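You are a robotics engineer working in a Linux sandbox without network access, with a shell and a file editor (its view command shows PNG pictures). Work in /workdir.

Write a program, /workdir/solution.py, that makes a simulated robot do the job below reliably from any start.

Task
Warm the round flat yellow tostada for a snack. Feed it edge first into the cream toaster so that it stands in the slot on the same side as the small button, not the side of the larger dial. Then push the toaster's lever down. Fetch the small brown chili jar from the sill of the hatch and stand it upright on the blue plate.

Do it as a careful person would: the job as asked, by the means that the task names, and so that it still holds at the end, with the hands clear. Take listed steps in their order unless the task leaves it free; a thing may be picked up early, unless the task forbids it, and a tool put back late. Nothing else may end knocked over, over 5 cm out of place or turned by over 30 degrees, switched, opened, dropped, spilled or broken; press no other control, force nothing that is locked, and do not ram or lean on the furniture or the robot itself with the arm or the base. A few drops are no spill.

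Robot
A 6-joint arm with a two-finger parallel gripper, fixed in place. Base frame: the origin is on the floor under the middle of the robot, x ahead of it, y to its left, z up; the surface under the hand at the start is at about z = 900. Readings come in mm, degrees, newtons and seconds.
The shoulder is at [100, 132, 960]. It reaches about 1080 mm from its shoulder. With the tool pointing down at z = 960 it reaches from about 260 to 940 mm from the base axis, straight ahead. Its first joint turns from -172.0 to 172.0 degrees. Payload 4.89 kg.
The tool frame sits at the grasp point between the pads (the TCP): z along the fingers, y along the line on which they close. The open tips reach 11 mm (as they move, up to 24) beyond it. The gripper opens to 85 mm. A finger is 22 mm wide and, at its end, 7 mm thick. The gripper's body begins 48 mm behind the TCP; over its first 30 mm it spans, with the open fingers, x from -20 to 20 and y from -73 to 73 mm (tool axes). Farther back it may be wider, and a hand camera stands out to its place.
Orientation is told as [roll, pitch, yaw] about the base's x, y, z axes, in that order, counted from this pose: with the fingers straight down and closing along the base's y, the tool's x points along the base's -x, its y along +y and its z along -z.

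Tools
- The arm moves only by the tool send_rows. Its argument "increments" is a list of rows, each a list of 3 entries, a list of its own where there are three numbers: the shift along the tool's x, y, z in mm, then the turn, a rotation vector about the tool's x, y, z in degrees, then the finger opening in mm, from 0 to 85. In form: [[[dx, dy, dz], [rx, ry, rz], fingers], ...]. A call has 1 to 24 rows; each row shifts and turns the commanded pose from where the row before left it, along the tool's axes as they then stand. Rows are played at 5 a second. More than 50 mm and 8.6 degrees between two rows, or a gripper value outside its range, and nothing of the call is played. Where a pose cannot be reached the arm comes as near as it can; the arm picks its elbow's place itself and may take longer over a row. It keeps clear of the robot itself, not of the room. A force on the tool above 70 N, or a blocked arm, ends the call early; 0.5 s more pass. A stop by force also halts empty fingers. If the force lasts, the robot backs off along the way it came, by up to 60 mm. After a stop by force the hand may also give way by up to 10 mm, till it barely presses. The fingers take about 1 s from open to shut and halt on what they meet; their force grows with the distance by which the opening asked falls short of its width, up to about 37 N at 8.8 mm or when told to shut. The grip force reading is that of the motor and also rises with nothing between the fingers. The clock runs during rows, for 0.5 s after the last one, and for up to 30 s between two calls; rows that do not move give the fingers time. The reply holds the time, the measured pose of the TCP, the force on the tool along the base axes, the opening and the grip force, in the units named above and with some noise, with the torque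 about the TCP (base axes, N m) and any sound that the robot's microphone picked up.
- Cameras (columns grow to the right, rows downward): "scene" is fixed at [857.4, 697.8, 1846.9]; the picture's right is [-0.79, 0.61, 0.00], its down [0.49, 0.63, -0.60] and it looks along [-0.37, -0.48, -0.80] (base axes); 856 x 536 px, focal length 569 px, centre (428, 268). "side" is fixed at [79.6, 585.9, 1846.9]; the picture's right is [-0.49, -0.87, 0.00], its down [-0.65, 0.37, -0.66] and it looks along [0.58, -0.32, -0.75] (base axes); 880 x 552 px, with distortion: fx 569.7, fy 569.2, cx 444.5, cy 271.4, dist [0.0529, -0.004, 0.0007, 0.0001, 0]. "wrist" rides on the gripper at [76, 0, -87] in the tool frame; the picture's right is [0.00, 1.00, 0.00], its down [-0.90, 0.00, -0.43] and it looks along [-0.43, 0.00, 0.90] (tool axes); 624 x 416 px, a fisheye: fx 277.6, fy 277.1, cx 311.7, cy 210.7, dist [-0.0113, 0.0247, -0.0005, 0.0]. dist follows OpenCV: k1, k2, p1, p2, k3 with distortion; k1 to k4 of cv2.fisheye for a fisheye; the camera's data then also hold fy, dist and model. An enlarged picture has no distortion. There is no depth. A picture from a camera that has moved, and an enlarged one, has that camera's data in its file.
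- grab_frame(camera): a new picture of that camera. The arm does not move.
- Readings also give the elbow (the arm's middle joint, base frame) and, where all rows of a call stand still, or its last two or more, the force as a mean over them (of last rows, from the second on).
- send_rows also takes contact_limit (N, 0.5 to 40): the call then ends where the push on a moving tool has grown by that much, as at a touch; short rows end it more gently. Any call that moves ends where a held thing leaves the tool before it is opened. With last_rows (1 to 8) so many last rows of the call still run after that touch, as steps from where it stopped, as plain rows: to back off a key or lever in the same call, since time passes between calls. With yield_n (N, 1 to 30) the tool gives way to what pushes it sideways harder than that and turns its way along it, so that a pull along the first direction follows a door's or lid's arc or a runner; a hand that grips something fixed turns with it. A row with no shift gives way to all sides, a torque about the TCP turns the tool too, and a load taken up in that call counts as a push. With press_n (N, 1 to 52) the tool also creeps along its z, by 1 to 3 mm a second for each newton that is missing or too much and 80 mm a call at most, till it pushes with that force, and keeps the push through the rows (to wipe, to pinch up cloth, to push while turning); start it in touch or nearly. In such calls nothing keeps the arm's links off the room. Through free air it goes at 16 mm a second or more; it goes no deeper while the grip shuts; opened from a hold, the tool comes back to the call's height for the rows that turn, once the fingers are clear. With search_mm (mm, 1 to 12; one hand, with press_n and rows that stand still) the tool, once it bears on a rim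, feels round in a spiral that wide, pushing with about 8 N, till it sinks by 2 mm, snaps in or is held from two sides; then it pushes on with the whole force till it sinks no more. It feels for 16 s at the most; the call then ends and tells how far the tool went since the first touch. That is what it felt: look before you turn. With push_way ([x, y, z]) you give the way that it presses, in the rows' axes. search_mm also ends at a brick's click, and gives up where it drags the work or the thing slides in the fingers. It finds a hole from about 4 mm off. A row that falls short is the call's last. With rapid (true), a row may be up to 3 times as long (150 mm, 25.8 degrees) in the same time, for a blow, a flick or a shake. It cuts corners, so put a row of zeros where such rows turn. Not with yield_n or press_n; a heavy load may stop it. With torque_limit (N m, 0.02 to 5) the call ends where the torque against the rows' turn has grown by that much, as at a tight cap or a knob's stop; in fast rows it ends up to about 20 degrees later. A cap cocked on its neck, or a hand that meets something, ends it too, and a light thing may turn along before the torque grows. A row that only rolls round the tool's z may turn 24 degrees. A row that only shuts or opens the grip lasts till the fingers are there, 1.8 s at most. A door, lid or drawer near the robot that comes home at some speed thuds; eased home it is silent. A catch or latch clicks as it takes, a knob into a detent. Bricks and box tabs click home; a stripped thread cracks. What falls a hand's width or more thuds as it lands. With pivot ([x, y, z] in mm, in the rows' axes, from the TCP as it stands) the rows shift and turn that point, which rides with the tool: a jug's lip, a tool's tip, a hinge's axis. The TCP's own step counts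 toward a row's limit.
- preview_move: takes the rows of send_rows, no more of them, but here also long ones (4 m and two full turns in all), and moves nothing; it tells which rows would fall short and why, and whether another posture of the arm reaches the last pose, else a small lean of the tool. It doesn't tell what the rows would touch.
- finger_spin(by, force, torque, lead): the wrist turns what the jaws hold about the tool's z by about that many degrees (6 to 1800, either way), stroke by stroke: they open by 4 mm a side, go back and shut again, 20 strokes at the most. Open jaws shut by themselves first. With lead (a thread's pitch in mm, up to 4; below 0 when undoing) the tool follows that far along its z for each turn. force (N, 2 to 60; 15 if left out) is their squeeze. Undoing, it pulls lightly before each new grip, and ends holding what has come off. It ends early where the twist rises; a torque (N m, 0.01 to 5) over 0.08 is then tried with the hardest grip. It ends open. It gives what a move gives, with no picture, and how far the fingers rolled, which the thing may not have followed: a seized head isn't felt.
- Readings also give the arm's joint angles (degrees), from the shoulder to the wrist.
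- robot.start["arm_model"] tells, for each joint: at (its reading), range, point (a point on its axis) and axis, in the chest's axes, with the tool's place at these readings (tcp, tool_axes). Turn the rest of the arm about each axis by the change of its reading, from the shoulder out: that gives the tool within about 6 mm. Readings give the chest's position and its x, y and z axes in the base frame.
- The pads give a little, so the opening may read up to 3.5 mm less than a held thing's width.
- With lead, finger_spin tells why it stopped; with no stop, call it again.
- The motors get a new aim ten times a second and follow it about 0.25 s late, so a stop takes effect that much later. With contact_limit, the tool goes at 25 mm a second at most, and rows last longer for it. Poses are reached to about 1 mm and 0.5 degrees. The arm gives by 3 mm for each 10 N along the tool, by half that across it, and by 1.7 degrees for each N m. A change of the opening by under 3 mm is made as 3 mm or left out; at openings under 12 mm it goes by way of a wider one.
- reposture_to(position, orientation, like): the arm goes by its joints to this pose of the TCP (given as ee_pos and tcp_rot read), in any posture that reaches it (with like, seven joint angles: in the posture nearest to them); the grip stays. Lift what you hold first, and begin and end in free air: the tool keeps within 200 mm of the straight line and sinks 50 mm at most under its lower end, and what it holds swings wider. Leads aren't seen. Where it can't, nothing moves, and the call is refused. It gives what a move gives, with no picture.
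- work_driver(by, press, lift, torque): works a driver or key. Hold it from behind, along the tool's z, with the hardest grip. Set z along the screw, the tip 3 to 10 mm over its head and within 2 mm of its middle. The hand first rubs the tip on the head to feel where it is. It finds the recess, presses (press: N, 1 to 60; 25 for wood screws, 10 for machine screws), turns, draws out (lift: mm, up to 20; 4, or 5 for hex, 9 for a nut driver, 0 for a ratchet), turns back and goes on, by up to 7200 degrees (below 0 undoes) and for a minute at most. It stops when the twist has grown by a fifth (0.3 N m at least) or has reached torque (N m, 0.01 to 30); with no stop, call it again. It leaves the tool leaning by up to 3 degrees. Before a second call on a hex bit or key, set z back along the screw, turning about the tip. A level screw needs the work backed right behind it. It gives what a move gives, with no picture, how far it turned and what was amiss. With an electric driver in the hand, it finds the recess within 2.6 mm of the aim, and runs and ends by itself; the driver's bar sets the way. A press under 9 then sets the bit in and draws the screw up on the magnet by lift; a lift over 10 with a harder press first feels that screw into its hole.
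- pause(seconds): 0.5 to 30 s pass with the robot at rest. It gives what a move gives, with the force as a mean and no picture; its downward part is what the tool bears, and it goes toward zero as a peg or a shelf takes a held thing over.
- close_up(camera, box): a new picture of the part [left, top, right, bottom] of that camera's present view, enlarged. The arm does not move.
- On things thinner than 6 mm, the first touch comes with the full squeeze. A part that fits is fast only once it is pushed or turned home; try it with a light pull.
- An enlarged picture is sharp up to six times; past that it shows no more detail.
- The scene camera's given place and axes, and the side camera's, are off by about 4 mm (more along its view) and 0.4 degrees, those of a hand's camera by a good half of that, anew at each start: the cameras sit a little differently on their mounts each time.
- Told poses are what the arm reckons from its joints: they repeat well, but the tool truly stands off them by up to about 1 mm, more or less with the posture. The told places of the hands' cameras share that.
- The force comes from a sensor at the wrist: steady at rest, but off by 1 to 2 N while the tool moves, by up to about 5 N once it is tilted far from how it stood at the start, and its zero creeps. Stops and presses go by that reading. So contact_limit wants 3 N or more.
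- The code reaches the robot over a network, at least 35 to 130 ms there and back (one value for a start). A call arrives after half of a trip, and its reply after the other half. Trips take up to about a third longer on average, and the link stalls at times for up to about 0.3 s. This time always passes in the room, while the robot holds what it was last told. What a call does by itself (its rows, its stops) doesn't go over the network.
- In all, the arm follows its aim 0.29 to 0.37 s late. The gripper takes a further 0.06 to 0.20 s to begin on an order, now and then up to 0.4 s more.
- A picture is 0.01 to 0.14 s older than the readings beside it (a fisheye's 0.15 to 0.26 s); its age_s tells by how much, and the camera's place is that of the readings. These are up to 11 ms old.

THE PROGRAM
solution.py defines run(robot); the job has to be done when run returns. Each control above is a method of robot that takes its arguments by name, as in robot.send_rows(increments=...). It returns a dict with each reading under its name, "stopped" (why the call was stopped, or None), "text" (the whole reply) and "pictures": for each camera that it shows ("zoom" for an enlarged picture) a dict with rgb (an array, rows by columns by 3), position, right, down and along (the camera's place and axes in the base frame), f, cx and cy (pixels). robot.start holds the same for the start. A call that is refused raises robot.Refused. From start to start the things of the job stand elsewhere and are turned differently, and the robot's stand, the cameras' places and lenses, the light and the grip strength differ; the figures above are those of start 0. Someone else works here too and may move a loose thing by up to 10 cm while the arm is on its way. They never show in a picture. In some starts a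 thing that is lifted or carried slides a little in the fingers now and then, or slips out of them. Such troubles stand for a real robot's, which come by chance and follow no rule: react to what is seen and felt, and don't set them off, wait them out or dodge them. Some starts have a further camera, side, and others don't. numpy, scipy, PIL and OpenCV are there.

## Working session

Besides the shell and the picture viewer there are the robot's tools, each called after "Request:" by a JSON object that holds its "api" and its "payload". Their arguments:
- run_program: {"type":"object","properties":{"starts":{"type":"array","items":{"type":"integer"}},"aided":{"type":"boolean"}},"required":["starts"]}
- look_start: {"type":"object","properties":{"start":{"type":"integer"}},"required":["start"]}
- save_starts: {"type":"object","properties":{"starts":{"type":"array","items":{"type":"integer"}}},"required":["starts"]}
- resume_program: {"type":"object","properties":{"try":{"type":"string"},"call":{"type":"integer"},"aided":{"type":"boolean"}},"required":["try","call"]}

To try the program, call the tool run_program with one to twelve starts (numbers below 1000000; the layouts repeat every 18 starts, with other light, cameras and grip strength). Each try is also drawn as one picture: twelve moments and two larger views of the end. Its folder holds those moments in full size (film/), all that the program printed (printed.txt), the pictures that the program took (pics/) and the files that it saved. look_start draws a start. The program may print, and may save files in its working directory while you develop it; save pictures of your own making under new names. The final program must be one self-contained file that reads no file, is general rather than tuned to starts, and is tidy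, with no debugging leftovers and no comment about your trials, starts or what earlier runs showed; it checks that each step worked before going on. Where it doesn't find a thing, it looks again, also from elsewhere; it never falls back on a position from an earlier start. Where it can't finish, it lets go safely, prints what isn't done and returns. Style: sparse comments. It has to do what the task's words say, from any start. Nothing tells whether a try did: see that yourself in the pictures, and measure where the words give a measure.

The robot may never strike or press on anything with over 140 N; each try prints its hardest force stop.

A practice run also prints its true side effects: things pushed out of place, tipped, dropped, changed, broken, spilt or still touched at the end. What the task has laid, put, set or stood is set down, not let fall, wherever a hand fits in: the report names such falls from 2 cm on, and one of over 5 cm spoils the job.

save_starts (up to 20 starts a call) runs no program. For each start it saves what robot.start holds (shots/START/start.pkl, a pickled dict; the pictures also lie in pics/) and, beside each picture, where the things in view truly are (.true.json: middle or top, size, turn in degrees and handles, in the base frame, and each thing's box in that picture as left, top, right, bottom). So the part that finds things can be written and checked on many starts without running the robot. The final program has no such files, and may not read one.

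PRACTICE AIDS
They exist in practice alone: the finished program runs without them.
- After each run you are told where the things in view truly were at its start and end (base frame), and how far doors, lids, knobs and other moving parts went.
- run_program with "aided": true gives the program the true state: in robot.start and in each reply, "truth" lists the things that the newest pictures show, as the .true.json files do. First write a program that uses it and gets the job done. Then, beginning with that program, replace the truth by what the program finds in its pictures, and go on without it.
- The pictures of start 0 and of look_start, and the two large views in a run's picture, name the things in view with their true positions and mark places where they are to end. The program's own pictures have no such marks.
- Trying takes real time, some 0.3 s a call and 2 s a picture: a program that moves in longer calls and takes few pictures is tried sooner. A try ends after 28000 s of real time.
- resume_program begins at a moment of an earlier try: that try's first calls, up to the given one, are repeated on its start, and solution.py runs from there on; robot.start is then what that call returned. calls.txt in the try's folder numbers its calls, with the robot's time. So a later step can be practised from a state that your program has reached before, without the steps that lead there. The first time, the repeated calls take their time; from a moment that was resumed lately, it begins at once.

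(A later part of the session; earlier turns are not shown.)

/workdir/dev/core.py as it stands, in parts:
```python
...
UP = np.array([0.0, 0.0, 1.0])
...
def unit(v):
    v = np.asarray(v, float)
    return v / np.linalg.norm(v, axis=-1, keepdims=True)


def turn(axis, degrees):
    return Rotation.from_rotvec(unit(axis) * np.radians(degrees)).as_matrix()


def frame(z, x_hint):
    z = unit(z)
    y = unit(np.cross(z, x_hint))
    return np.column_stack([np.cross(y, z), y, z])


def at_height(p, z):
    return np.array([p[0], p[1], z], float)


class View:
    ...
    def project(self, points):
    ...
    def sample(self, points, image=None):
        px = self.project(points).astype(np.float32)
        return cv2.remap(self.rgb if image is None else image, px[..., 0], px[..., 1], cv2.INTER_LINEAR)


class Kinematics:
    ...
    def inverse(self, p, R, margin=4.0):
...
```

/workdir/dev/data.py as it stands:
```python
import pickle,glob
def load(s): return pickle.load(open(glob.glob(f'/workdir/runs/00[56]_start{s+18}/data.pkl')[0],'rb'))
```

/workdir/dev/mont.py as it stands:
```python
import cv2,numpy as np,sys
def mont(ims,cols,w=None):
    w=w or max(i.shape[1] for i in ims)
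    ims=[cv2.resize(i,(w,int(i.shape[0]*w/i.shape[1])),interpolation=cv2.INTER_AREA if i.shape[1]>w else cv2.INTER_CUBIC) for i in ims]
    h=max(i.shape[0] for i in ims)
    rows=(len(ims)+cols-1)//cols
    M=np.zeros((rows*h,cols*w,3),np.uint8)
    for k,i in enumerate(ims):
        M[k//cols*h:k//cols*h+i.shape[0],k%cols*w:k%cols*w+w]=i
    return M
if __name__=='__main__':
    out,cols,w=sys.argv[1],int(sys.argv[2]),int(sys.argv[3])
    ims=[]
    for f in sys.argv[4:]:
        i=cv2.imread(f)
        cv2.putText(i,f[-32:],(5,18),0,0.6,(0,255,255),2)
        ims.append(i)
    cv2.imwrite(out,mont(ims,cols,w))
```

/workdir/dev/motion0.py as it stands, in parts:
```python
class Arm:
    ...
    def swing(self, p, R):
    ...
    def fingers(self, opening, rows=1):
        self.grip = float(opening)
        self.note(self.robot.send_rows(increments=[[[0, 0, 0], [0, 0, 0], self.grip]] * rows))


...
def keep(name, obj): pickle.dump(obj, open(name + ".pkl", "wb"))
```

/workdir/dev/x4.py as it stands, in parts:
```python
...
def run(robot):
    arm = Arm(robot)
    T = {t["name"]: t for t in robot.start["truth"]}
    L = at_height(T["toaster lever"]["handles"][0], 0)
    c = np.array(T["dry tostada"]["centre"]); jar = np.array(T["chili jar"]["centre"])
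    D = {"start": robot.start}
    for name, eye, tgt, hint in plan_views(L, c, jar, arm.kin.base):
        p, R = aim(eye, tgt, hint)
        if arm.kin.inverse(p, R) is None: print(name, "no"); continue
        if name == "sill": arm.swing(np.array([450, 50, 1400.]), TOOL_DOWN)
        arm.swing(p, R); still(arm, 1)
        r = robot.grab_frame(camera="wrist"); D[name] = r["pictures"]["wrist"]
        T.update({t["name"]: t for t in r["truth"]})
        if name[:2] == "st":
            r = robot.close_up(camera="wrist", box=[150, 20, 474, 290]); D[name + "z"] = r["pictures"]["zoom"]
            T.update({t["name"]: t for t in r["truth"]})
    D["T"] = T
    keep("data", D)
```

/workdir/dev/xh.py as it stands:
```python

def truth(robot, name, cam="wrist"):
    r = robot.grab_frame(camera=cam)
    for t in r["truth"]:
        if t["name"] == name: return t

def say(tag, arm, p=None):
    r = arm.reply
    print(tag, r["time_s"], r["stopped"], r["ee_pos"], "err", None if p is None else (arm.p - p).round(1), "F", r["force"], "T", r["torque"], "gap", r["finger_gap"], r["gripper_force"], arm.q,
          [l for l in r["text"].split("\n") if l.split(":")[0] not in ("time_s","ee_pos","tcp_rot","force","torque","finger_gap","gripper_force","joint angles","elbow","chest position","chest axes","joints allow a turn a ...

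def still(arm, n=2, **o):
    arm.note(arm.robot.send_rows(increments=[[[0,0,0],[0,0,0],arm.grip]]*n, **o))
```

View /workdir/dev/t.png

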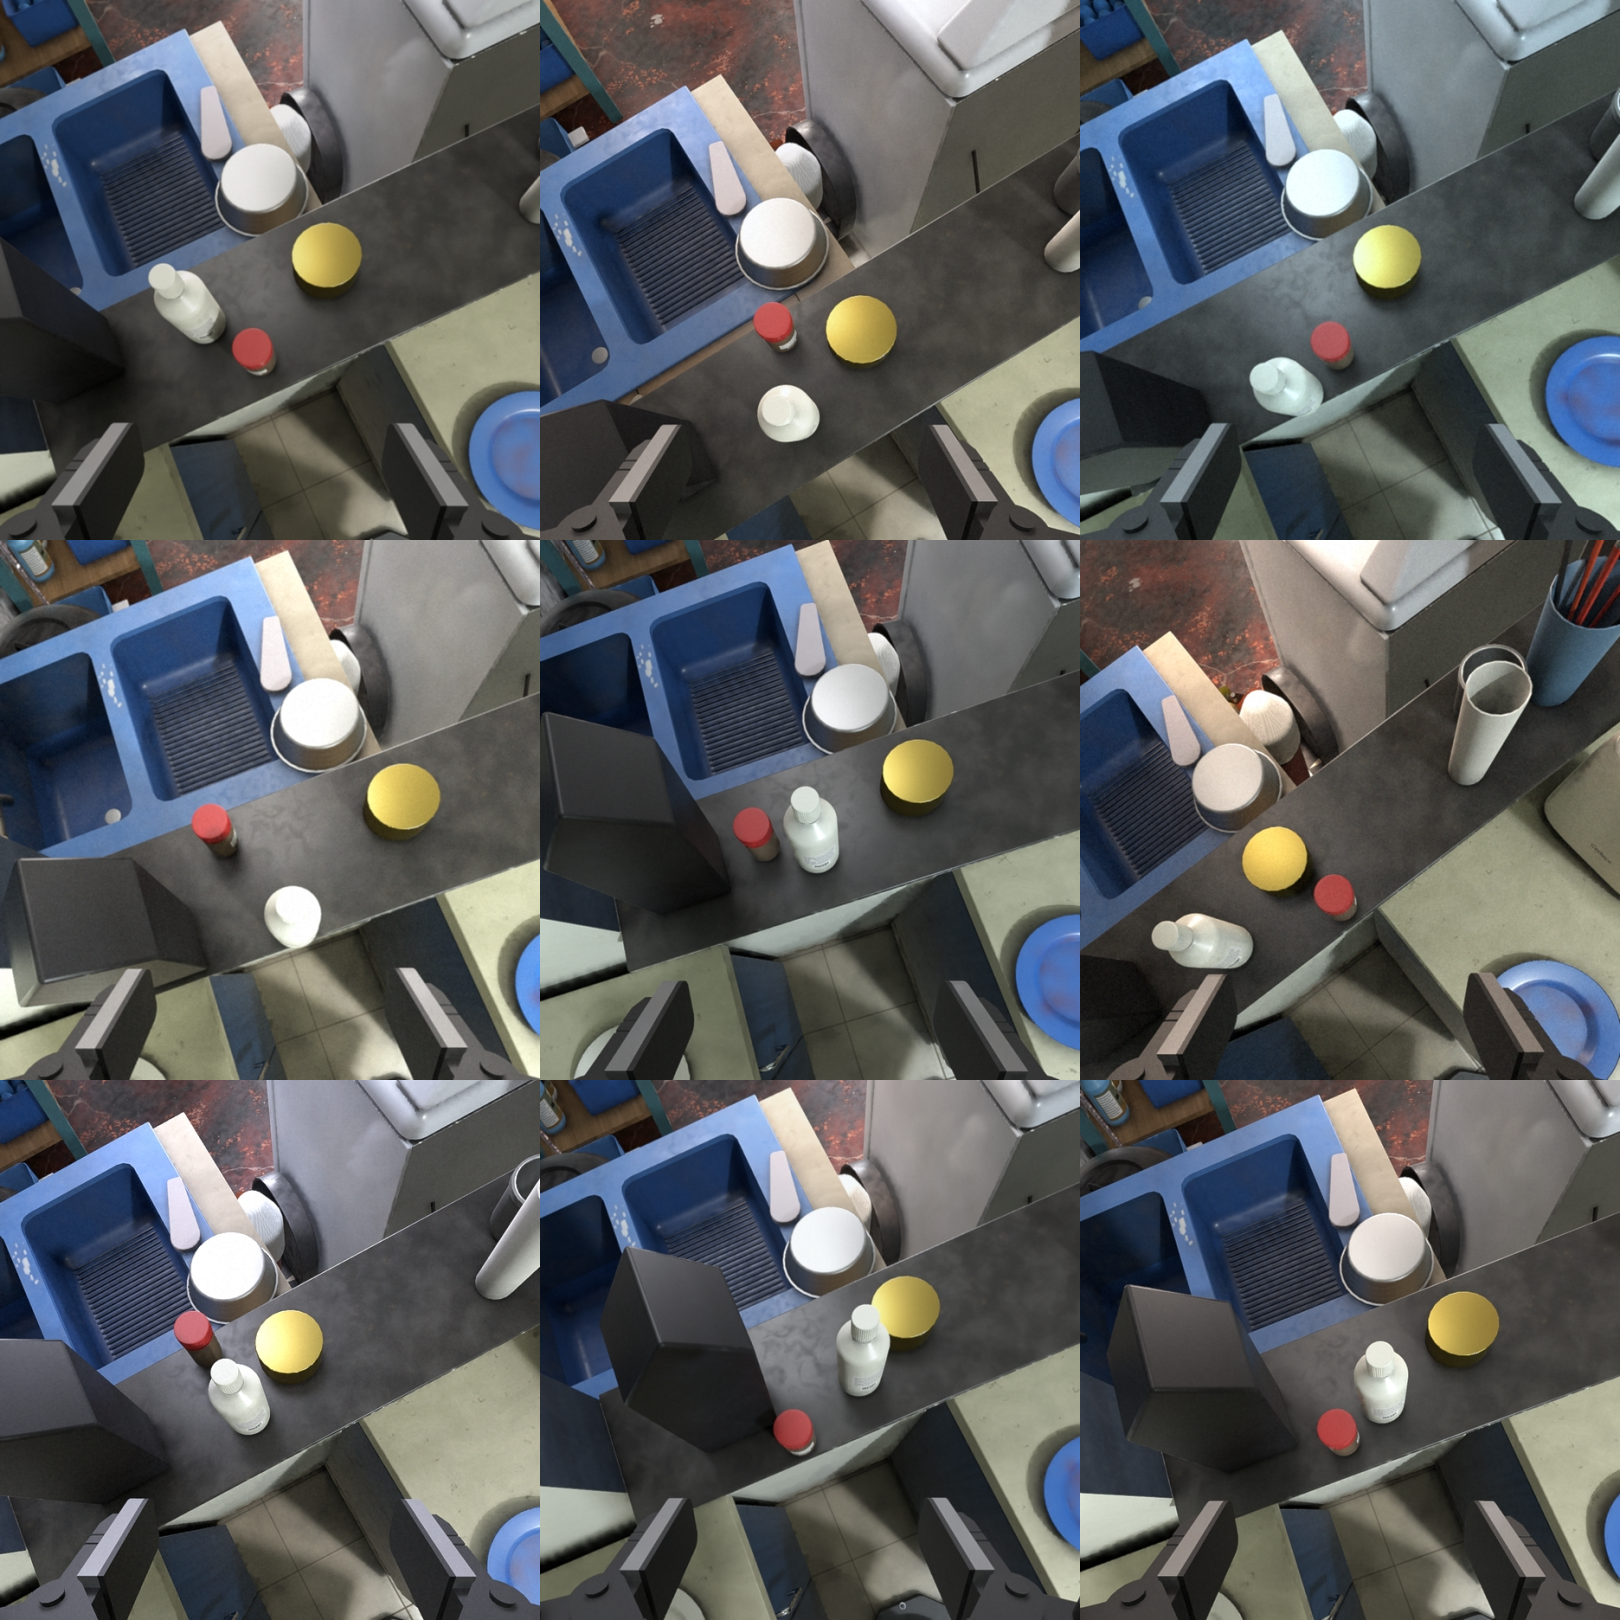

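```bash
cd /workdir; cat > dev/stereo.py <<'E'
import sys,time; sys.path.insert(0,'/workdir/dev')
from core import *
from data import load
from mont import mont

def depth_map(ref, others, shrink=2, win=5):
    def prepare(view):
        im = np.log(cv2.resize(view.rgb.astype(np.float32), None, fx=1 / shrink, fy=1 / shrink, interpolation=cv2.INTER_AREA) + 12)
        grey = cv2.GaussianBlur(im.mean(2), (0, 0), 0.6)
        slope = np.dstack([cv2.Sobel(grey, -1, 1, 0), cv2.Sobel(grey, -1, 0, 1)])
        size = np.linalg.norm(slope, axis=2, keepdims=True)
        K = np.array([[view.f[0], 0, view.c[0] + 0.5 - shrink / 2], [0, view.f[1], view.c[1] + 0.5 - shrink / 2], [0, 0, shrink]]) / shrink
        return np.dstack([slope / (size + 0.25), im[..., 0] - im[..., 2], grey * 0.7]).astype(np.float32), K, size[..., 0]
    own, K, size = prepare(ref)
    rest = [(v, *prepare(v)[:2]) for v in others]
    near = np.linspace(0, 1 / 140, 130)
    costs = []
    for w in near:
        each = []
        for v, im, Kv in rest:
            H = Kv @ (v.axes @ ref.axes.T + np.outer(v.axes @ (ref.pos - v.pos), [0, 0, w])) @ np.linalg.inv(K)
            seen = cv2.warpPerspective(im, H, own.shape[1::-1], flags=cv2.INTER_LINEAR | cv2.WARP_INVERSE_MAP, borderValue=(9, 9, 9, 9))
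            each.append(cv2.blur(np.minimum(cv2.transform(cv2.absdiff(seen, own), np.ones((1, 4))), 0.9), (3, 3)))
        each = np.sort(each, 0)
        costs.append(each[:3].mean(0))
    cost = np.stack(costs, -1)
    total = np.zeros_like(cost)
    for c, t in ((cost, total), (cost[::-1], total[::-1]), (cost.swapaxes(0, 1), total.swapaxes(0, 1)), (cost.swapaxes(0, 1)[::-1], total.swapaxes(0, 1)[::-1])):
        run = np.zeros_like(c[0])
        for i in range(len(c)):
            run = c[i] + np.minimum(np.minimum(run, ndimage.minimum_filter1d(run, 3) + 0.08), 1.0)
            run -= run.min(1, keepdims=True)
            t[i] += run
    k = total.argmin(-1)
    rows, cols = np.indices(k.shape)
    rays = np.dstack([cols, rows, np.ones_like(k)]) @ np.linalg.inv(K).T @ ref.axes
    return ref.pos + rays / np.maximum(near[k], 1e-5)[..., None], k, K

def cloud(views):
    maps = [depth_map(v, [o for o in views if o is not v]) for v in views]
    out = []
    for i, (P, k, _) in enumerate(maps):
        votes = 0
        for j, (Q, _, _) in enumerate(maps):
            if i != j:
                px = (views[j].project(P) / 2 - 0.25).astype(np.float32)
                other = cv2.remap(Q.astype(np.float32), px[..., 0], px[..., 1], cv2.INTER_NEAREST)
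                votes = votes + (np.linalg.norm(other - P, axis=-1) < 10)
        out.append(P[votes >= 2])
    return np.vstack(out), maps

if __name__=='__main__':
    ims=[]
    for s in map(int,sys.argv[1:]):
        D=load(s); views=[View(D[f'st{i}z']) for i in range(5)]
        t=time.time(); P,maps=cloud(views); print(time.time()-t,len(P))
        np.save(f'/workdir/dev/cloud{s}.npy',P.astype(np.float32))
        col=lambda z:cv2.applyColorMap(np.clip((z-1030)/310*255,0,255).astype(np.uint8),cv2.COLORMAP_TURBO)
        jar=np.array(D['T']['chili jar']['centre'])
        H=np.zeros((156,156)); ij=((P[:,:2]-jar[:2])/4+78).astype(int); ok=(ij>=0).all(1)&(ij<156).all(1)
        np.maximum.at(H,(155-ij[ok,0],155-ij[ok,1]),P[ok,2])
        im=cv2.resize(col(H),None,fx=3,fy=3,interpolation=cv2.INTER_NEAREST)
        f=lambda p:(int((78-(p[1]-jar[1])/4)*3),int((78-(p[0]-jar[0])/4)*3))
        for n,t in D['T'].items():
            if n in('chili jar','vinegar bottle','yellow tin'): cv2.circle(im,f(t['centre']),int(t['size'][0]/2*.75),(255,255,255),1)
            if 'block' in n: cv2.polylines(im,[cv2.boxPoints((f(t['centre']),(135*.75,90*.75),-45)).astype(int)],True,(255,255,255))
        ims+=[col(maps[0][0][...,2]),im]
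    cv2.imwrite('/workdir/dev/t.png',mont(ims,4,440))
E
python3 dev/stereo.py 1 2 3 7 13 14
```

```text
10.041260242462158 183042
10.024127960205078 157610
10.97165298461914 132044
10.199373722076416 163246
9.942862749099731 173721
11.284072875976562 180232
```

View /workdir/dev/t.png

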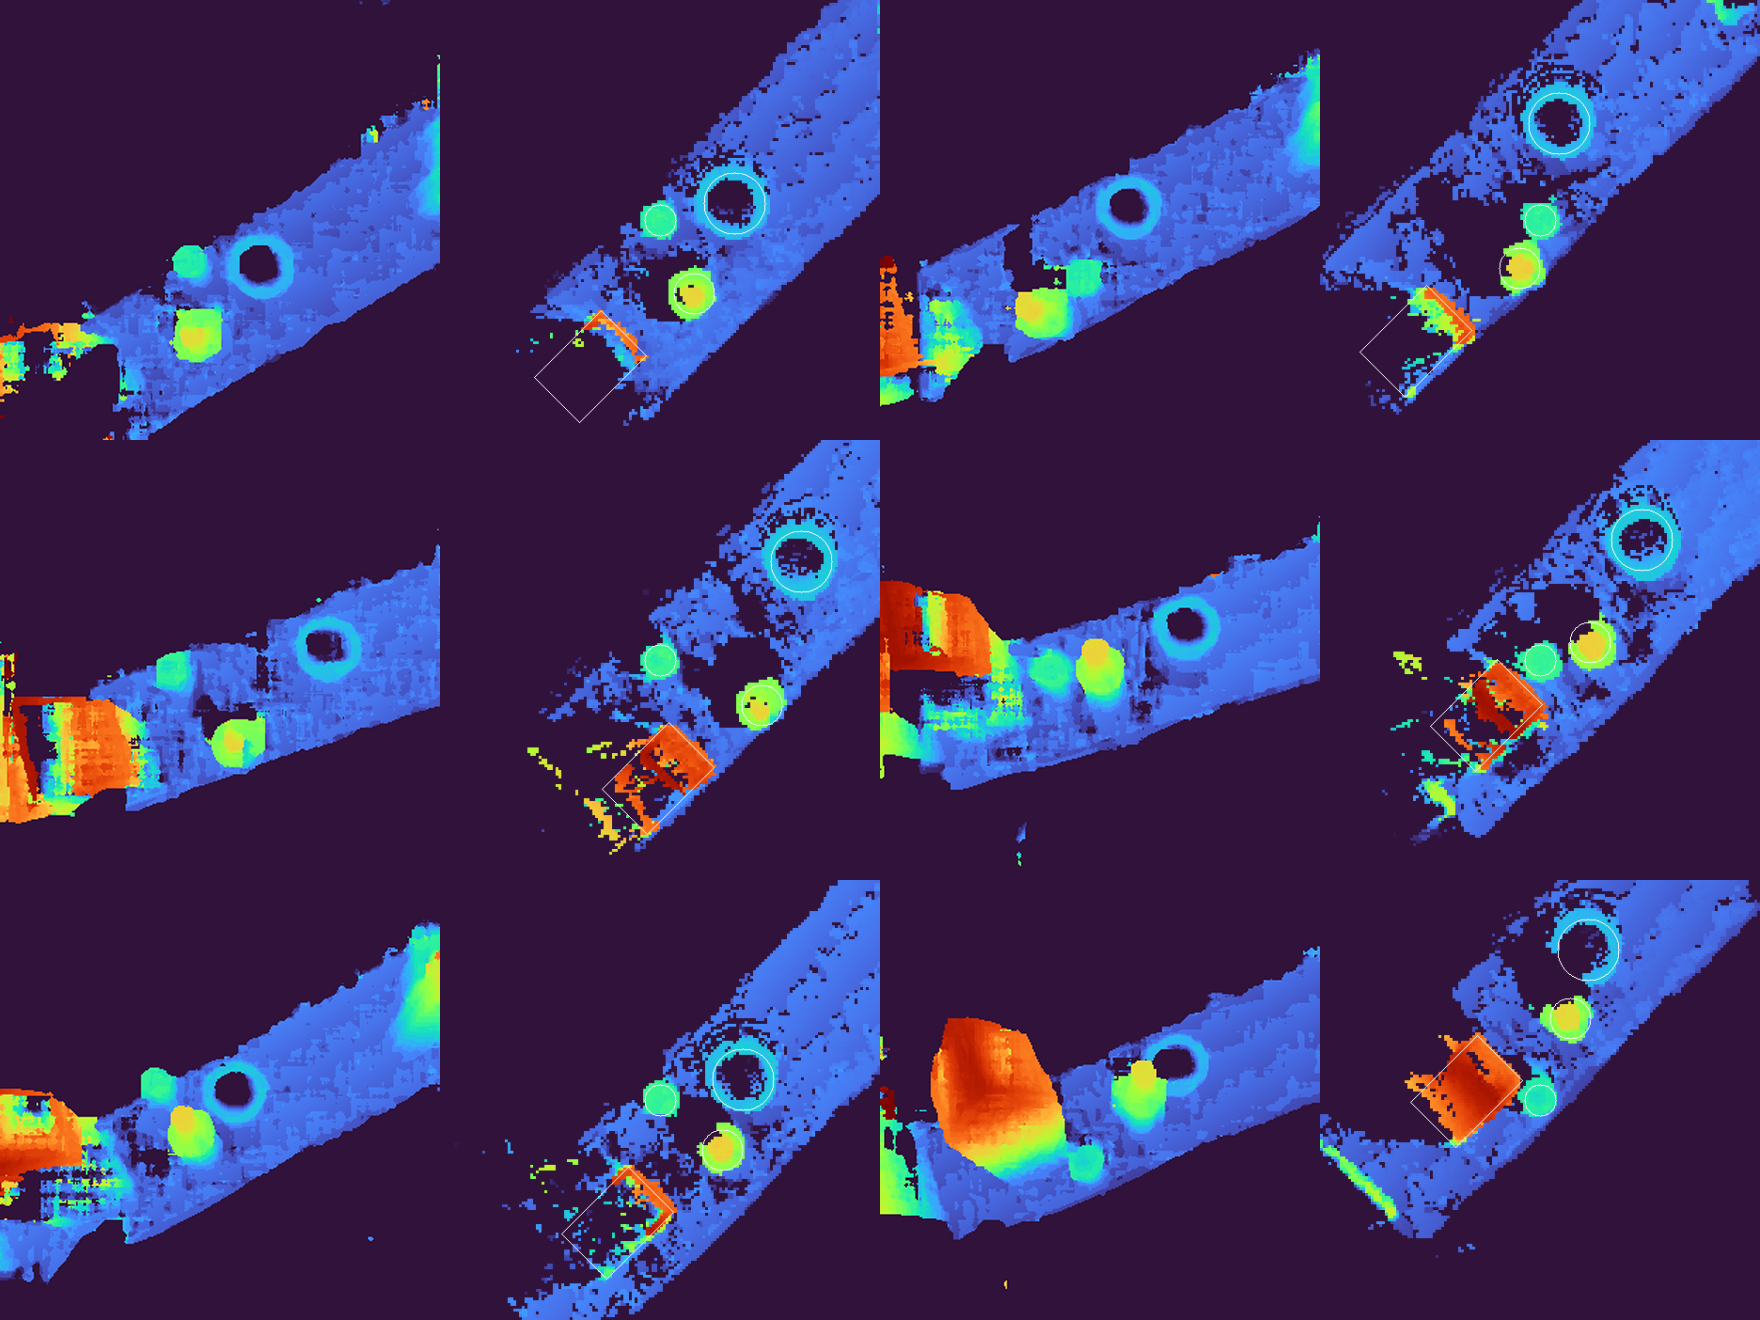

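```bash
cd /workdir; cat > dev/x5.py <<'E'
def run(robot):
    arm = Arm(robot)
    cam = View(robot.start["pictures"]["scene"])
    D = []
    p = np.array([420, 0, 1100.])
    d = unit(p + 100 * UP - cam.pos)
    z = unit(-UP - d * (d @ -UP))
    for x, grips in ((d, (85, 58, 44)), (np.cross(z, d), (58,)), (-d, (58,))):
        R = frame(z, x)
        if arm.kin.inverse(p, R) is None: print("no"); continue
        arm.swing(p, R)
        for g in grips:
            arm.fingers(g); still(arm)
            for back, h in ((60, 75), (170, 150)):
                c = cam.project(arm.p - back * z)
                D.append((arm.p, arm.R, g, robot.close_up(camera="scene", box=[max(0, int(c[0] - h)), max(0, int(c[1] - h)), int(c[0] + h), int(c[1] + h)])["pictures"]["zoom"]))
    keep("data", D)
E
cat dev/core.py dev/motion0.py dev/xh.py dev/x5.py > solution.py
```

```text
(no output)
```

Request:
{"api": "run_program", "payload": {"starts": [8]}}

```text
start 8: the program ran to its end; ended at 27 s after 24 calls; force stops 0; side effects: none; picture: runs/007_start8/film.png
truly, at the start (base frame, mm): dry tostada middle [750.0, -151.0, 902.0], turned 75.0 degrees; toaster lever middle [849.0, 29.0, 1026.0], slid to -0.0 (shut 0.0, open 76.0); chili jar middle [654.0, 508.0, 1107.0], turned 42.0 degrees; lunch plate middle [520.0, 163.0, 912.0], turned 125.0 degrees
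truly, at the end (base frame, mm): dry tostada middle [750.0, -151.0, 902.0], turned 75.0 degrees; left toaster slot top [851.0, 71.0, 1020.0], turned 45.0 degrees; toaster lever middle [849.0, 29.0, 1026.0], slid to -0.0 (shut 0.0, open 76.0); chili jar middle [654.0, 508.0, 1107.0], turned 42.0 degrees; lunch plate middle [520.0, 163.0, 912.0], turned 125.0 degrees; toaster cancel button middle [753.0, -25.0, 938.0], slid to -0.0 (shut 0.0, open 2.0); toaster browning dial middle [793.0, -70.0, 938.0], turned to 100.0 degrees (shut 0.0, open 250.0); top baking drawer middle [549.0, 82.0, 715.0], slid to 0.0 (shut 0.0, open 400.0)
truly, parts that move: toaster lever slides from 0 (shut) to 76 (open) mm: -0 at the start, -0 to -0 on the way, -0 at the end; toaster browning dial turns from 0 (shut) to 250 (open) degrees: 100 at the start, 100 to 100 on the way, 100 at the end; top baking drawer slides from 0 (shut) to 400 (open) mm: 0 at the start, 0 to 0 on the way, 0 at the end; toaster cancel button slides from 0 (shut) to 2 (open) mm: -0 at the start, -0 to -0 on the way, -0 at the end
```

```bash
cd /workdir; cat > dev/handpic.py <<'E'
import sys,pickle; sys.path.insert(0,'/workdir/dev')
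from core import *
from mont import mont
D=pickle.load(open('runs/007_start8/data.pkl','rb')); print(len(D))
def draw(k,ax,res,ar,zr,g):
    p,R,grip,pic=D[k]; v=View(pic)
    a=np.arange(*ar,res); z=np.arange(*zr,res)
    P=p+z[:,None,None]*R[:,2]+a[None,:,None]*R[:,ax]
    im=(255*(v.sample(P)[...,::-1]/255.)**.6).astype(np.uint8)
    for i in range(-400,400,g):
        for j in range(-400,400,g):
            cv2.circle(im,(int((i-ar[0])/res),int((j-zr[0])/res)),1,(0,255,0) if i and j else (0,0,255),-1)
        if i%(2*g)==0:
            cv2.putText(im,str(i),(int((i-ar[0])/res)-10,12),0,.4,(0,255,255)); cv2.putText(im,str(i),(0,int((i-zr[0])/res)+4),0,.4,(0,255,255))
    return im
cv2.imwrite('dev/t.png',mont([draw(0,1,.3,(-90,90),(-150,30),10),draw(2,1,.3,(-90,90),(-150,30),10),draw(6,0,.3,(-60,120),(-150,30),10),draw(4,1,.3,(-90,90),(-150,30),10),draw(3,1,.6,(-180,180),(-330,30),20),draw(7,0,.6,(-180,180),(-330,30),20)],3))
E
python3 dev/handpic.py
```

```text
10
```

View /workdir/dev/t.png

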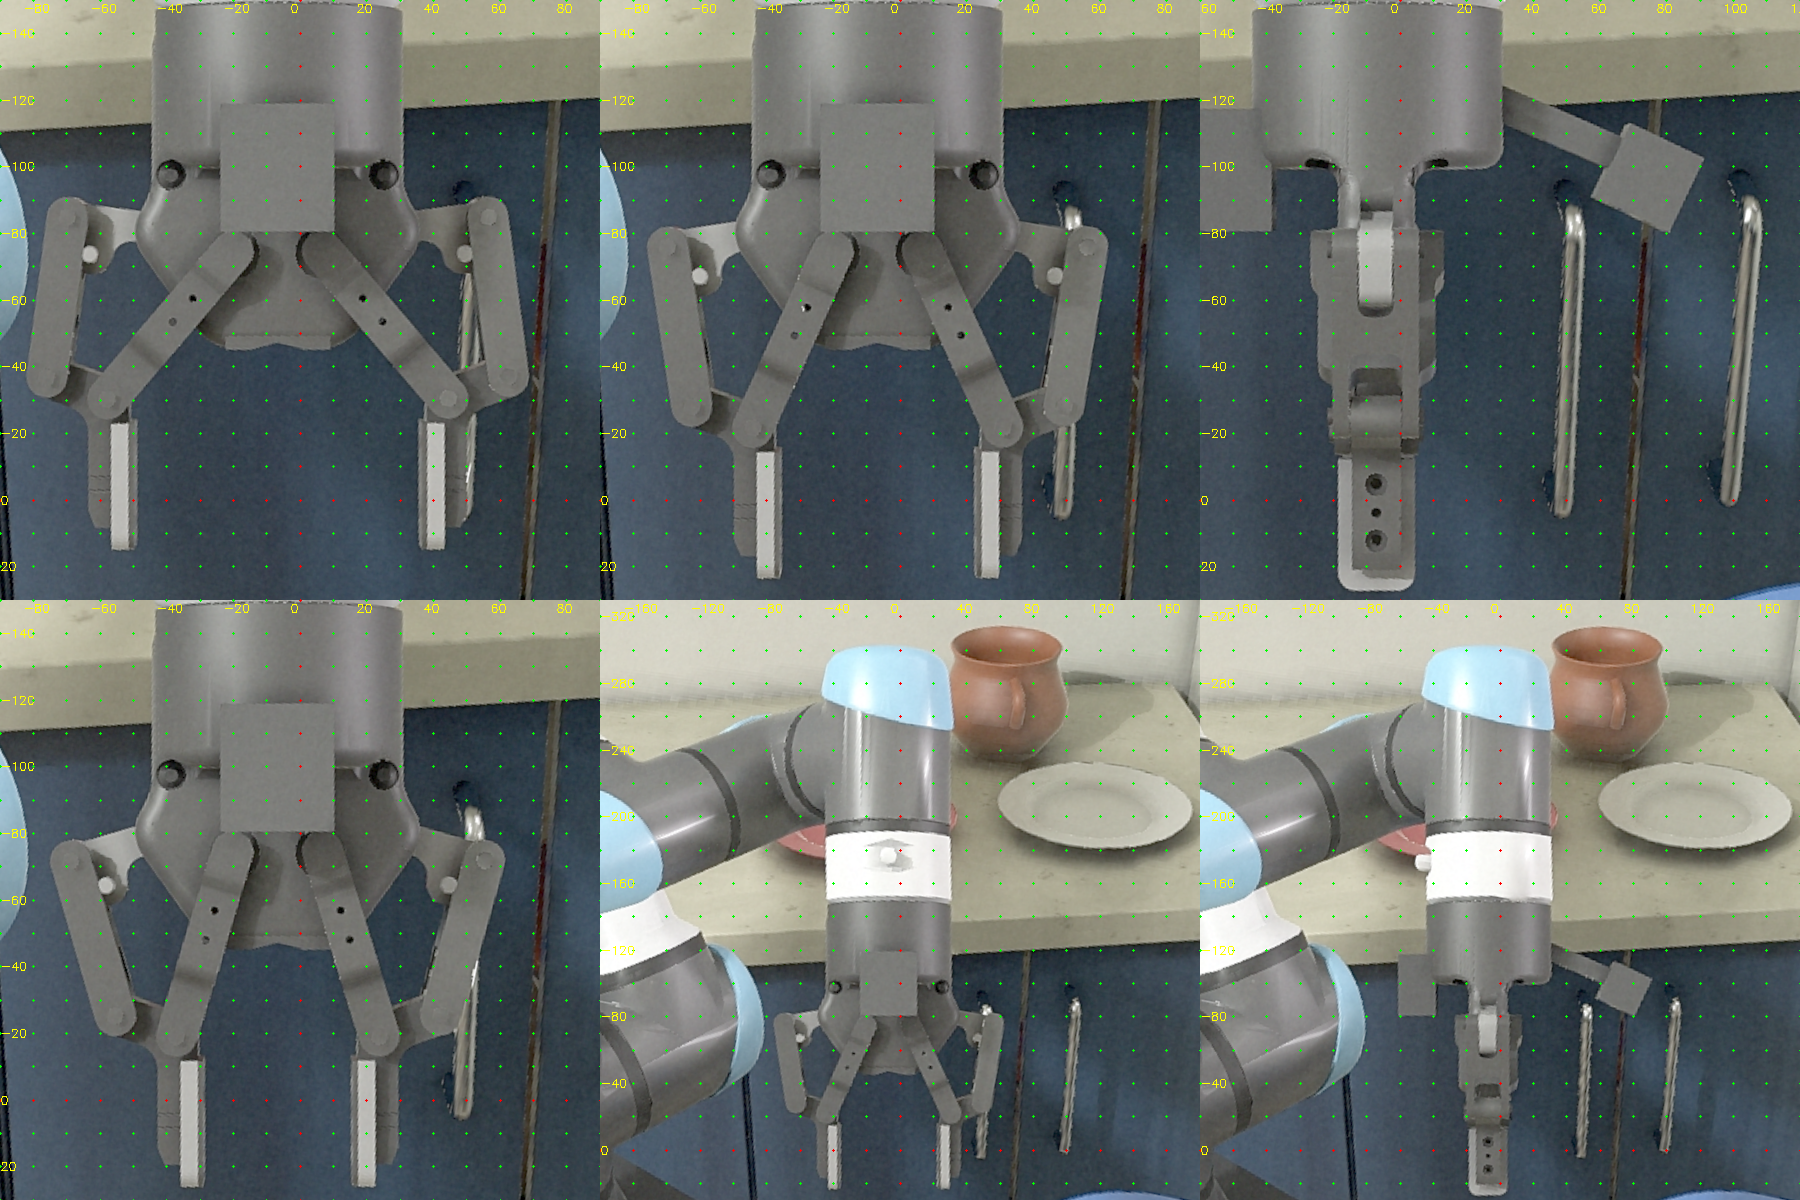

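```bash
cd /workdir
cat > dev/plan0.py <<'E'
import sys,time; sys.path.insert(0,'/workdir/dev')
from core import *
from data import load
U = np.array([1, 1, 0]) / 2 ** .5
V = np.array([-1, 1, 0]) / 2 ** .5
def tip(gap): return np.interp(gap,[0,30,44,58,72,85],[23.5,23.3,22,19.5,16,11])
def balls(gap):
    t,h=tip(gap),gap/2
    def rod(a,b,r): 
        n=int(np.linalg.norm(np.subtract(a,b))/r*1.3)+2
        return [[*p,r] for p in np.linspace(a,b,n)]
    B=[]
    for s in (1,-1):
        for x in (-7.5,0,7.5): B+=rod((x,s*(h+3.7),t-3.7),(x,s*(h+3.7),t-12),4.2)
        for x in (-4.5,4.5): B+=rod((x,s*(h+7),t-13),(x,s*(h+8),t-40),7.5)
        for x in (-7,7): B+=rod((x,s*(h+26),t-50),(x,s*63,-82),7.5)
        B+=rod((0,s*(h+8),t-50),(0,s*26,-80),19)
    B+=rod((0,0,-70),(0,0,-90),22)+rod((0,0,-120),(0,0,-275),42)+rod((40,0,-120),(81,0,-100),22)+[[-42,0,-102,26]]
    return np.array(B)
def true_sdf(T):
    b=np.array(T['vinegar bottle']['centre']);t=np.array(T['yellow tin']['centre'])
    k=np.array(T['black wooden block']['centre']) if 'black wooden block' in T else b+[-104,146,0]
    def cyl(P,c,r,top):
        a=np.linalg.norm(P[...,:2]-c[:2],axis=-1)-r; z=P[...,2]-top
        return np.hypot(np.maximum(a,0),np.maximum(z,0))+np.minimum(np.maximum(a,z),0)
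    def f(P):
        d=np.stack([abs((P-k)@U)-45,abs((P-k)@V)-67.5,P[...,2]-1315],-1)
        box=np.linalg.norm(np.maximum(d,0),axis=-1)+np.minimum(d.max(-1),0)
        return np.min([cyl(P,b,30,1190),cyl(P,b,16,1220),cyl(P,t,45,1110),box,P[...,2]-1070+0*box],0)
    return f
if __name__=='__main__':
  B=balls(58)
  for s in range(18):
    D=load(s); T=D['T']; K=Kinematics(D['start']); f=true_sdf(T); jar=at_height(T['chili jar']['centre'],1133)
    out=unit(at_height(jar-K.base,0)); res=[]
    for tilt in range(0,86,5):
      for az in range(-90,91,5) if tilt else [0]:
        h=turn(UP,az)@out; z=np.sin(np.radians(tilt))*h-np.cos(np.radians(tilt))*UP
        for roll in range(0,360,10):
            beta=abs(np.degrees(np.arcsin(np.sin(np.radians(tilt))*np.sin(np.radians(roll)))))
            if beta>32: continue
            R=turn(z,roll)@frame(z,h); p=jar-10*z
            c=(f(p+B[:,:3]@R.T)-B[:,3]).min()
            if c<0: continue
            q=K.inverse(p,R)
            if q is None or q[2]<12: continue
            res.append((c,beta,tilt,az,roll,q[2]))
    res=np.array(res)
    print(s,*[ (m,res[res[:,1]<=m][res[res[:,1]<=m][:,0].argmax()].round().astype(int).tolist() if len(res) and (res[:,1]<=m).any() else None) for m in (.1,10,20,32)])
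E
python3 dev/plan0.py
```

```text
0 (0.1, [51, 0, 20, 15, 180, 56]) (10, [51, 0, 20, 15, 180, 56]) (20, [51, 0, 20, 15, 180, 56]) (32, [51, 0, 20, 15, 180, 56])
1 (0.1, [29, 0, 50, 70, 0, 21]) (10, [34, 10, 20, 40, 30, 12]) (20, [34, 10, 20, 40, 30, 12]) (32, [34, 10, 20, 40, 30, 12])
2 (0.1, [23, 0, 75, 75, 0, 30]) (10, [29, 10, 20, 60, 150, 16]) (20, [39, 19, 25, 60, 130, 25]) (32, [39, 19, 25, 60, 130, 25])
3 (0.1, [33, 0, 40, 40, 0, 27]) (10, [35, 6, 40, 45, 10, 20]) (20, [37, 14, 45, 50, 20, 22]) (32, [38, 23, 50, 55, 30, 21])
4 (0.1, [25, 0, 55, 75, 0, 24]) (10, [27, 8, 55, 75, 350, 24]) (20, [34, 19, 30, 65, 140, 20]) (32, [36, 23, 30, 60, 130, 28])
5 (0.1, [14, 0, 60, 60, 0, 17]) (10, [14, 9, 60, 60, 350, 17]) (20, [18, 13, 40, 40, 200, 20]) (32, [25, 32, 55, 55, 40, 23])
6 (0.1, [18, 0, 20, -35, 0, 21]) (10, [21, 3, 20, -40, 350, 17]) (20, [21, 3, 20, -40, 350, 17]) (32, [23, 29, 40, 65, 50, 22])
7 (0.1, None) (10, None) (20, [0, 19, 30, 5, 140, 26]) (32, [1, 26, 35, 5, 130, 37])
8 (0.1, [53, 0, 0, 0, 160, 28]) (10, [53, 0, 0, 0, 160, 28]) (20, [53, 0, 0, 0, 160, 28]) (32, [53, 0, 0, 0, 160, 28])
9 (0.1, [2, 0, 40, 45, 180, 19]) (10, [4, 7, 45, 50, 190, 21]) (20, [9, 19, 30, 25, 140, 14]) (32, [9, 19, 30, 25, 140, 14])
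10 (0.1, [49, 0, 45, 55, 0, 15]) (10, [49, 0, 45, 55, 0, 15]) (20, [49, 0, 45, 55, 0, 15]) (32, [49, 0, 45, 55, 0, 15])
11 (0.1, [4, 0, 65, 55, 0, 22]) (10, [4, 9, 65, 55, 350, 22]) (20, [8, 19, 40, 25, 210, 22]) (32, [11, 32, 55, 50, 140, 18])
12 (0.1, None) (10, None) (20, [2, 19, 40, 30, 210, 23]) (32, [7, 24, 40, 35, 220, 17])
13 (0.1, None) (10, None) (20, [2, 15, 50, 40, 20, 16]) (32, [4, 24, 55, 45, 30, 17])
14 (0.1, [30, 0, 65, 5, 0, 107]) (10, [30, 10, 30, -15, 160, 82]) (20, [30, 10, 30, -15, 160, 82]) (32, [30, 10, 30, -15, 160, 82])
15 (0.1, [8, 0, 65, -15, 180, 91]) (10, [16, 10, 10, 0, 280, 37]) (20, [21, 20, 20, -5, 270, 54]) (32, [22, 30, 30, -10, 90, 67])
16 (0.1, None) (10, None) (20, None) (32, [0, 32, 55, 45, 40, 20])
17 (0.1, [41, 0, 35, 65, 0, 19]) (10, [47, 6, 35, 65, 350, 19]) (20, [47, 6, 35, 65, 350, 19]) (32, [47, 6, 35, 65, 350, 19])
```

```bash
cd /workdir; cat > dev/plan1.py <<'E'
from plan0 import *
B=balls(56); B[B[:,3]==42,3]=39.5
for s in (5,7,9,11,12,13,15,16):
    D=load(s); T=D['T']; K=Kinematics(D['start']); f=true_sdf(T); jar=at_height(T['chili jar']['centre'],1136)
    out=unit(at_height(jar-K.base,0))
    def ev(x):
        tilt,az,roll,dz,dx=x
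        h=turn(UP,az)@out; z=np.sin(np.radians(tilt))*h-np.cos(np.radians(tilt))*UP
        R=turn(z,roll)@frame(z,h); p=jar-dz*z-dx*R[:,0]
        d=f(p+B[:,:3]@R.T)-B[:,3]
        return d.min(),abs(np.degrees(np.arcsin(R[2,1]))),K.inverse(p,R,2),B[d.argmin()]
    o=[]
    for bmax in (2,10,20):
        def cost(x):
            c,b,q,_=ev(x)
            return -c+3*max(b-bmax,0)+(100-x[0] if q is None else 3*max(7-q[2],0))
        r=optimize.differential_evolution(cost,[(0,90),(-90,90),(-90,270),(0,14),(-3,3)],seed=0,maxiter=60,popsize=20,polish=False)
        c,b,q,ball=ev(r.x); print(s,bmax,round(c,1),r.x.round(),None if q is None else q.round(),ball.round())
E
python3 dev/plan1.py; python3 - <<'E'
import sys; sys.path.insert(0,'/workdir/dev')
from core import *; import pickle
from mont import mont
ims=[]
for s,cam,c in ((1,'scene',None),(13,'scene',None),(16,'scene',None),(14,'scene',None)):
    from data import load
    D=load(s);v=View(D['start']['pictures'][cam])
    for n in ('vinegar bottle','chili jar'):
        c=np.array(D['T'][n]['centre']); r=unit(np.cross(c-v.pos,UP))
        P=at_height(c,0)+np.arange(-50,50,.4)[None,:,None]*r+np.arange(1240,1050,-.4)[:,None,None]*UP
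        im=v.sample(P)[...,::-1].copy()
        for z in range(1060,1240,20): cv2.putText(im,'-%d'%z,(0,int((1240-z)/.4)+3),0,.35,(0,255,0))
        ims.append(im)
cv2.imwrite('/workdir/dev/t.png',mont(ims[:6],6))
E
```

```text
5 2 21.1 [ 34.  33. 184.  13.   3.] [ 35.  61.   7.  94.  66. -38.] [  7.  61. -72.   8.]
5 10 23.7 [38. 41. 16. 14. -3.] [ 34.  62.   7.  92.  58. 145.] [ -7. -60. -66.   8.]
5 20 28.2 [44. 49. 29. 10. -3.] [ 32.  63.   8.  92.  50. 150.] [ -42.    0. -102.   26.]
7 2 -5.6 [ 28.  21. 176.   3.   3.] [ 48.  61.   7.  92.  75. -34.] [   0.    0. -120.   40.]
7 10 2.0 [ 28.  18. 158.  11.   3.] [ 48.  60.   7.  92.  77. -49.] [   0.    0. -120.   40.]
7 20 5.2 [ 27.  13. 151.  14.   3.] [ 49.  60.   7.  92.  79. -51.] [  0. -26. -80.  19.]
9 2 11.8 [ 42.  50. 179.   0.   3.] [ 35.  63.   7.  89.  52. -61.] [  7.  63. -82.   8.]
9 10 10.2 [48. 56. 13. 14. -3.] [ 33.  63.   8.  86.  44. 124.] [ -7. -62. -77.   8.]
9 20 15.0 [ 29.  24. 138.  13.   3.] [ 40.  61.   7.  92.  73. -75.] [  54.    0. -113.   22.]
11 2 9.6 [65. 59. -2. 14.  2.] [ 28.  69.   7.  94.  27. 108.] [  7. -54. -30.   8.]
11 10 9.7 [ 37.  22. 197.   1.   3.] [ 37.  64.   7. 102.  70. -13.] [  67.    0. -107.   22.]
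11 20 14.7 [ 63.  58. -22.  14.   3.] [28. 68.  7. 95. 28. 89.] [  7. -54. -30.   8.]
12 2 0.6 [33. 14.  4. 14. -3.] [ 37.  62.   7.  99.  77. 162.] [ -42.    0. -102.   26.]
12 10 3.7 [35. 23. 18. 14. -3.] [ 36.  62.   7.  98.  70. 166.] [  0. -31. -55.  19.]
12 20 9.9 [ 37.  31. 214.  14.   3.] [34. 62.  7. 97. 64. -5.] [  0.  31. -55.  19.]
13 2 4.0 [ 44.  31. 183.  14.   3.] [ 34.  64.   7. 104.  60. -35.] [  7.  61. -72.   8.]
13 10 3.2 [ 42. -27. 176.  14.   3.] [ 45.  65.   7. 112. 105.  13.] [   0.    0. -120.   40.]
13 20 8.6 [ 48.  39. 199.  11.   3.] [ 32.  65.   7. 105.  52. -26.] [  81.    0. -100.   22.]
15 2 11.6 [ 67. -14. 180.  14.  -3.] [ 49.  27.  93. 187.  96.   2.] [ -8. -32.  16.   4.]
15 10 17.7 [ 10. -16.  76.  14.  -2.] [ 48.  41.  36.  87.  91. -97.] [  81.    0. -100.   22.]
15 20 21.5 [20. -2. 96. 13.  2.] [ 47.  33.  54. 106.  87. -91.] [  0. -36. -30.  19.]
16 2 2.8 [ 42. -28. 177.  14.   3.] [ 46.  65.   7. 111. 106.  16.] [   0.    0. -120.   40.]
16 10 2.8 [46. 38. 14. 12. -3.] [ 34.  65.   7. 103.  54. 149.] [ -7. -63. -82.   8.]
16 20 6.9 [ 51.  43. 205.   6.   3.] [ 33.  66.   7. 104.  48. -23.] [  7.  63. -82.   8.]
```

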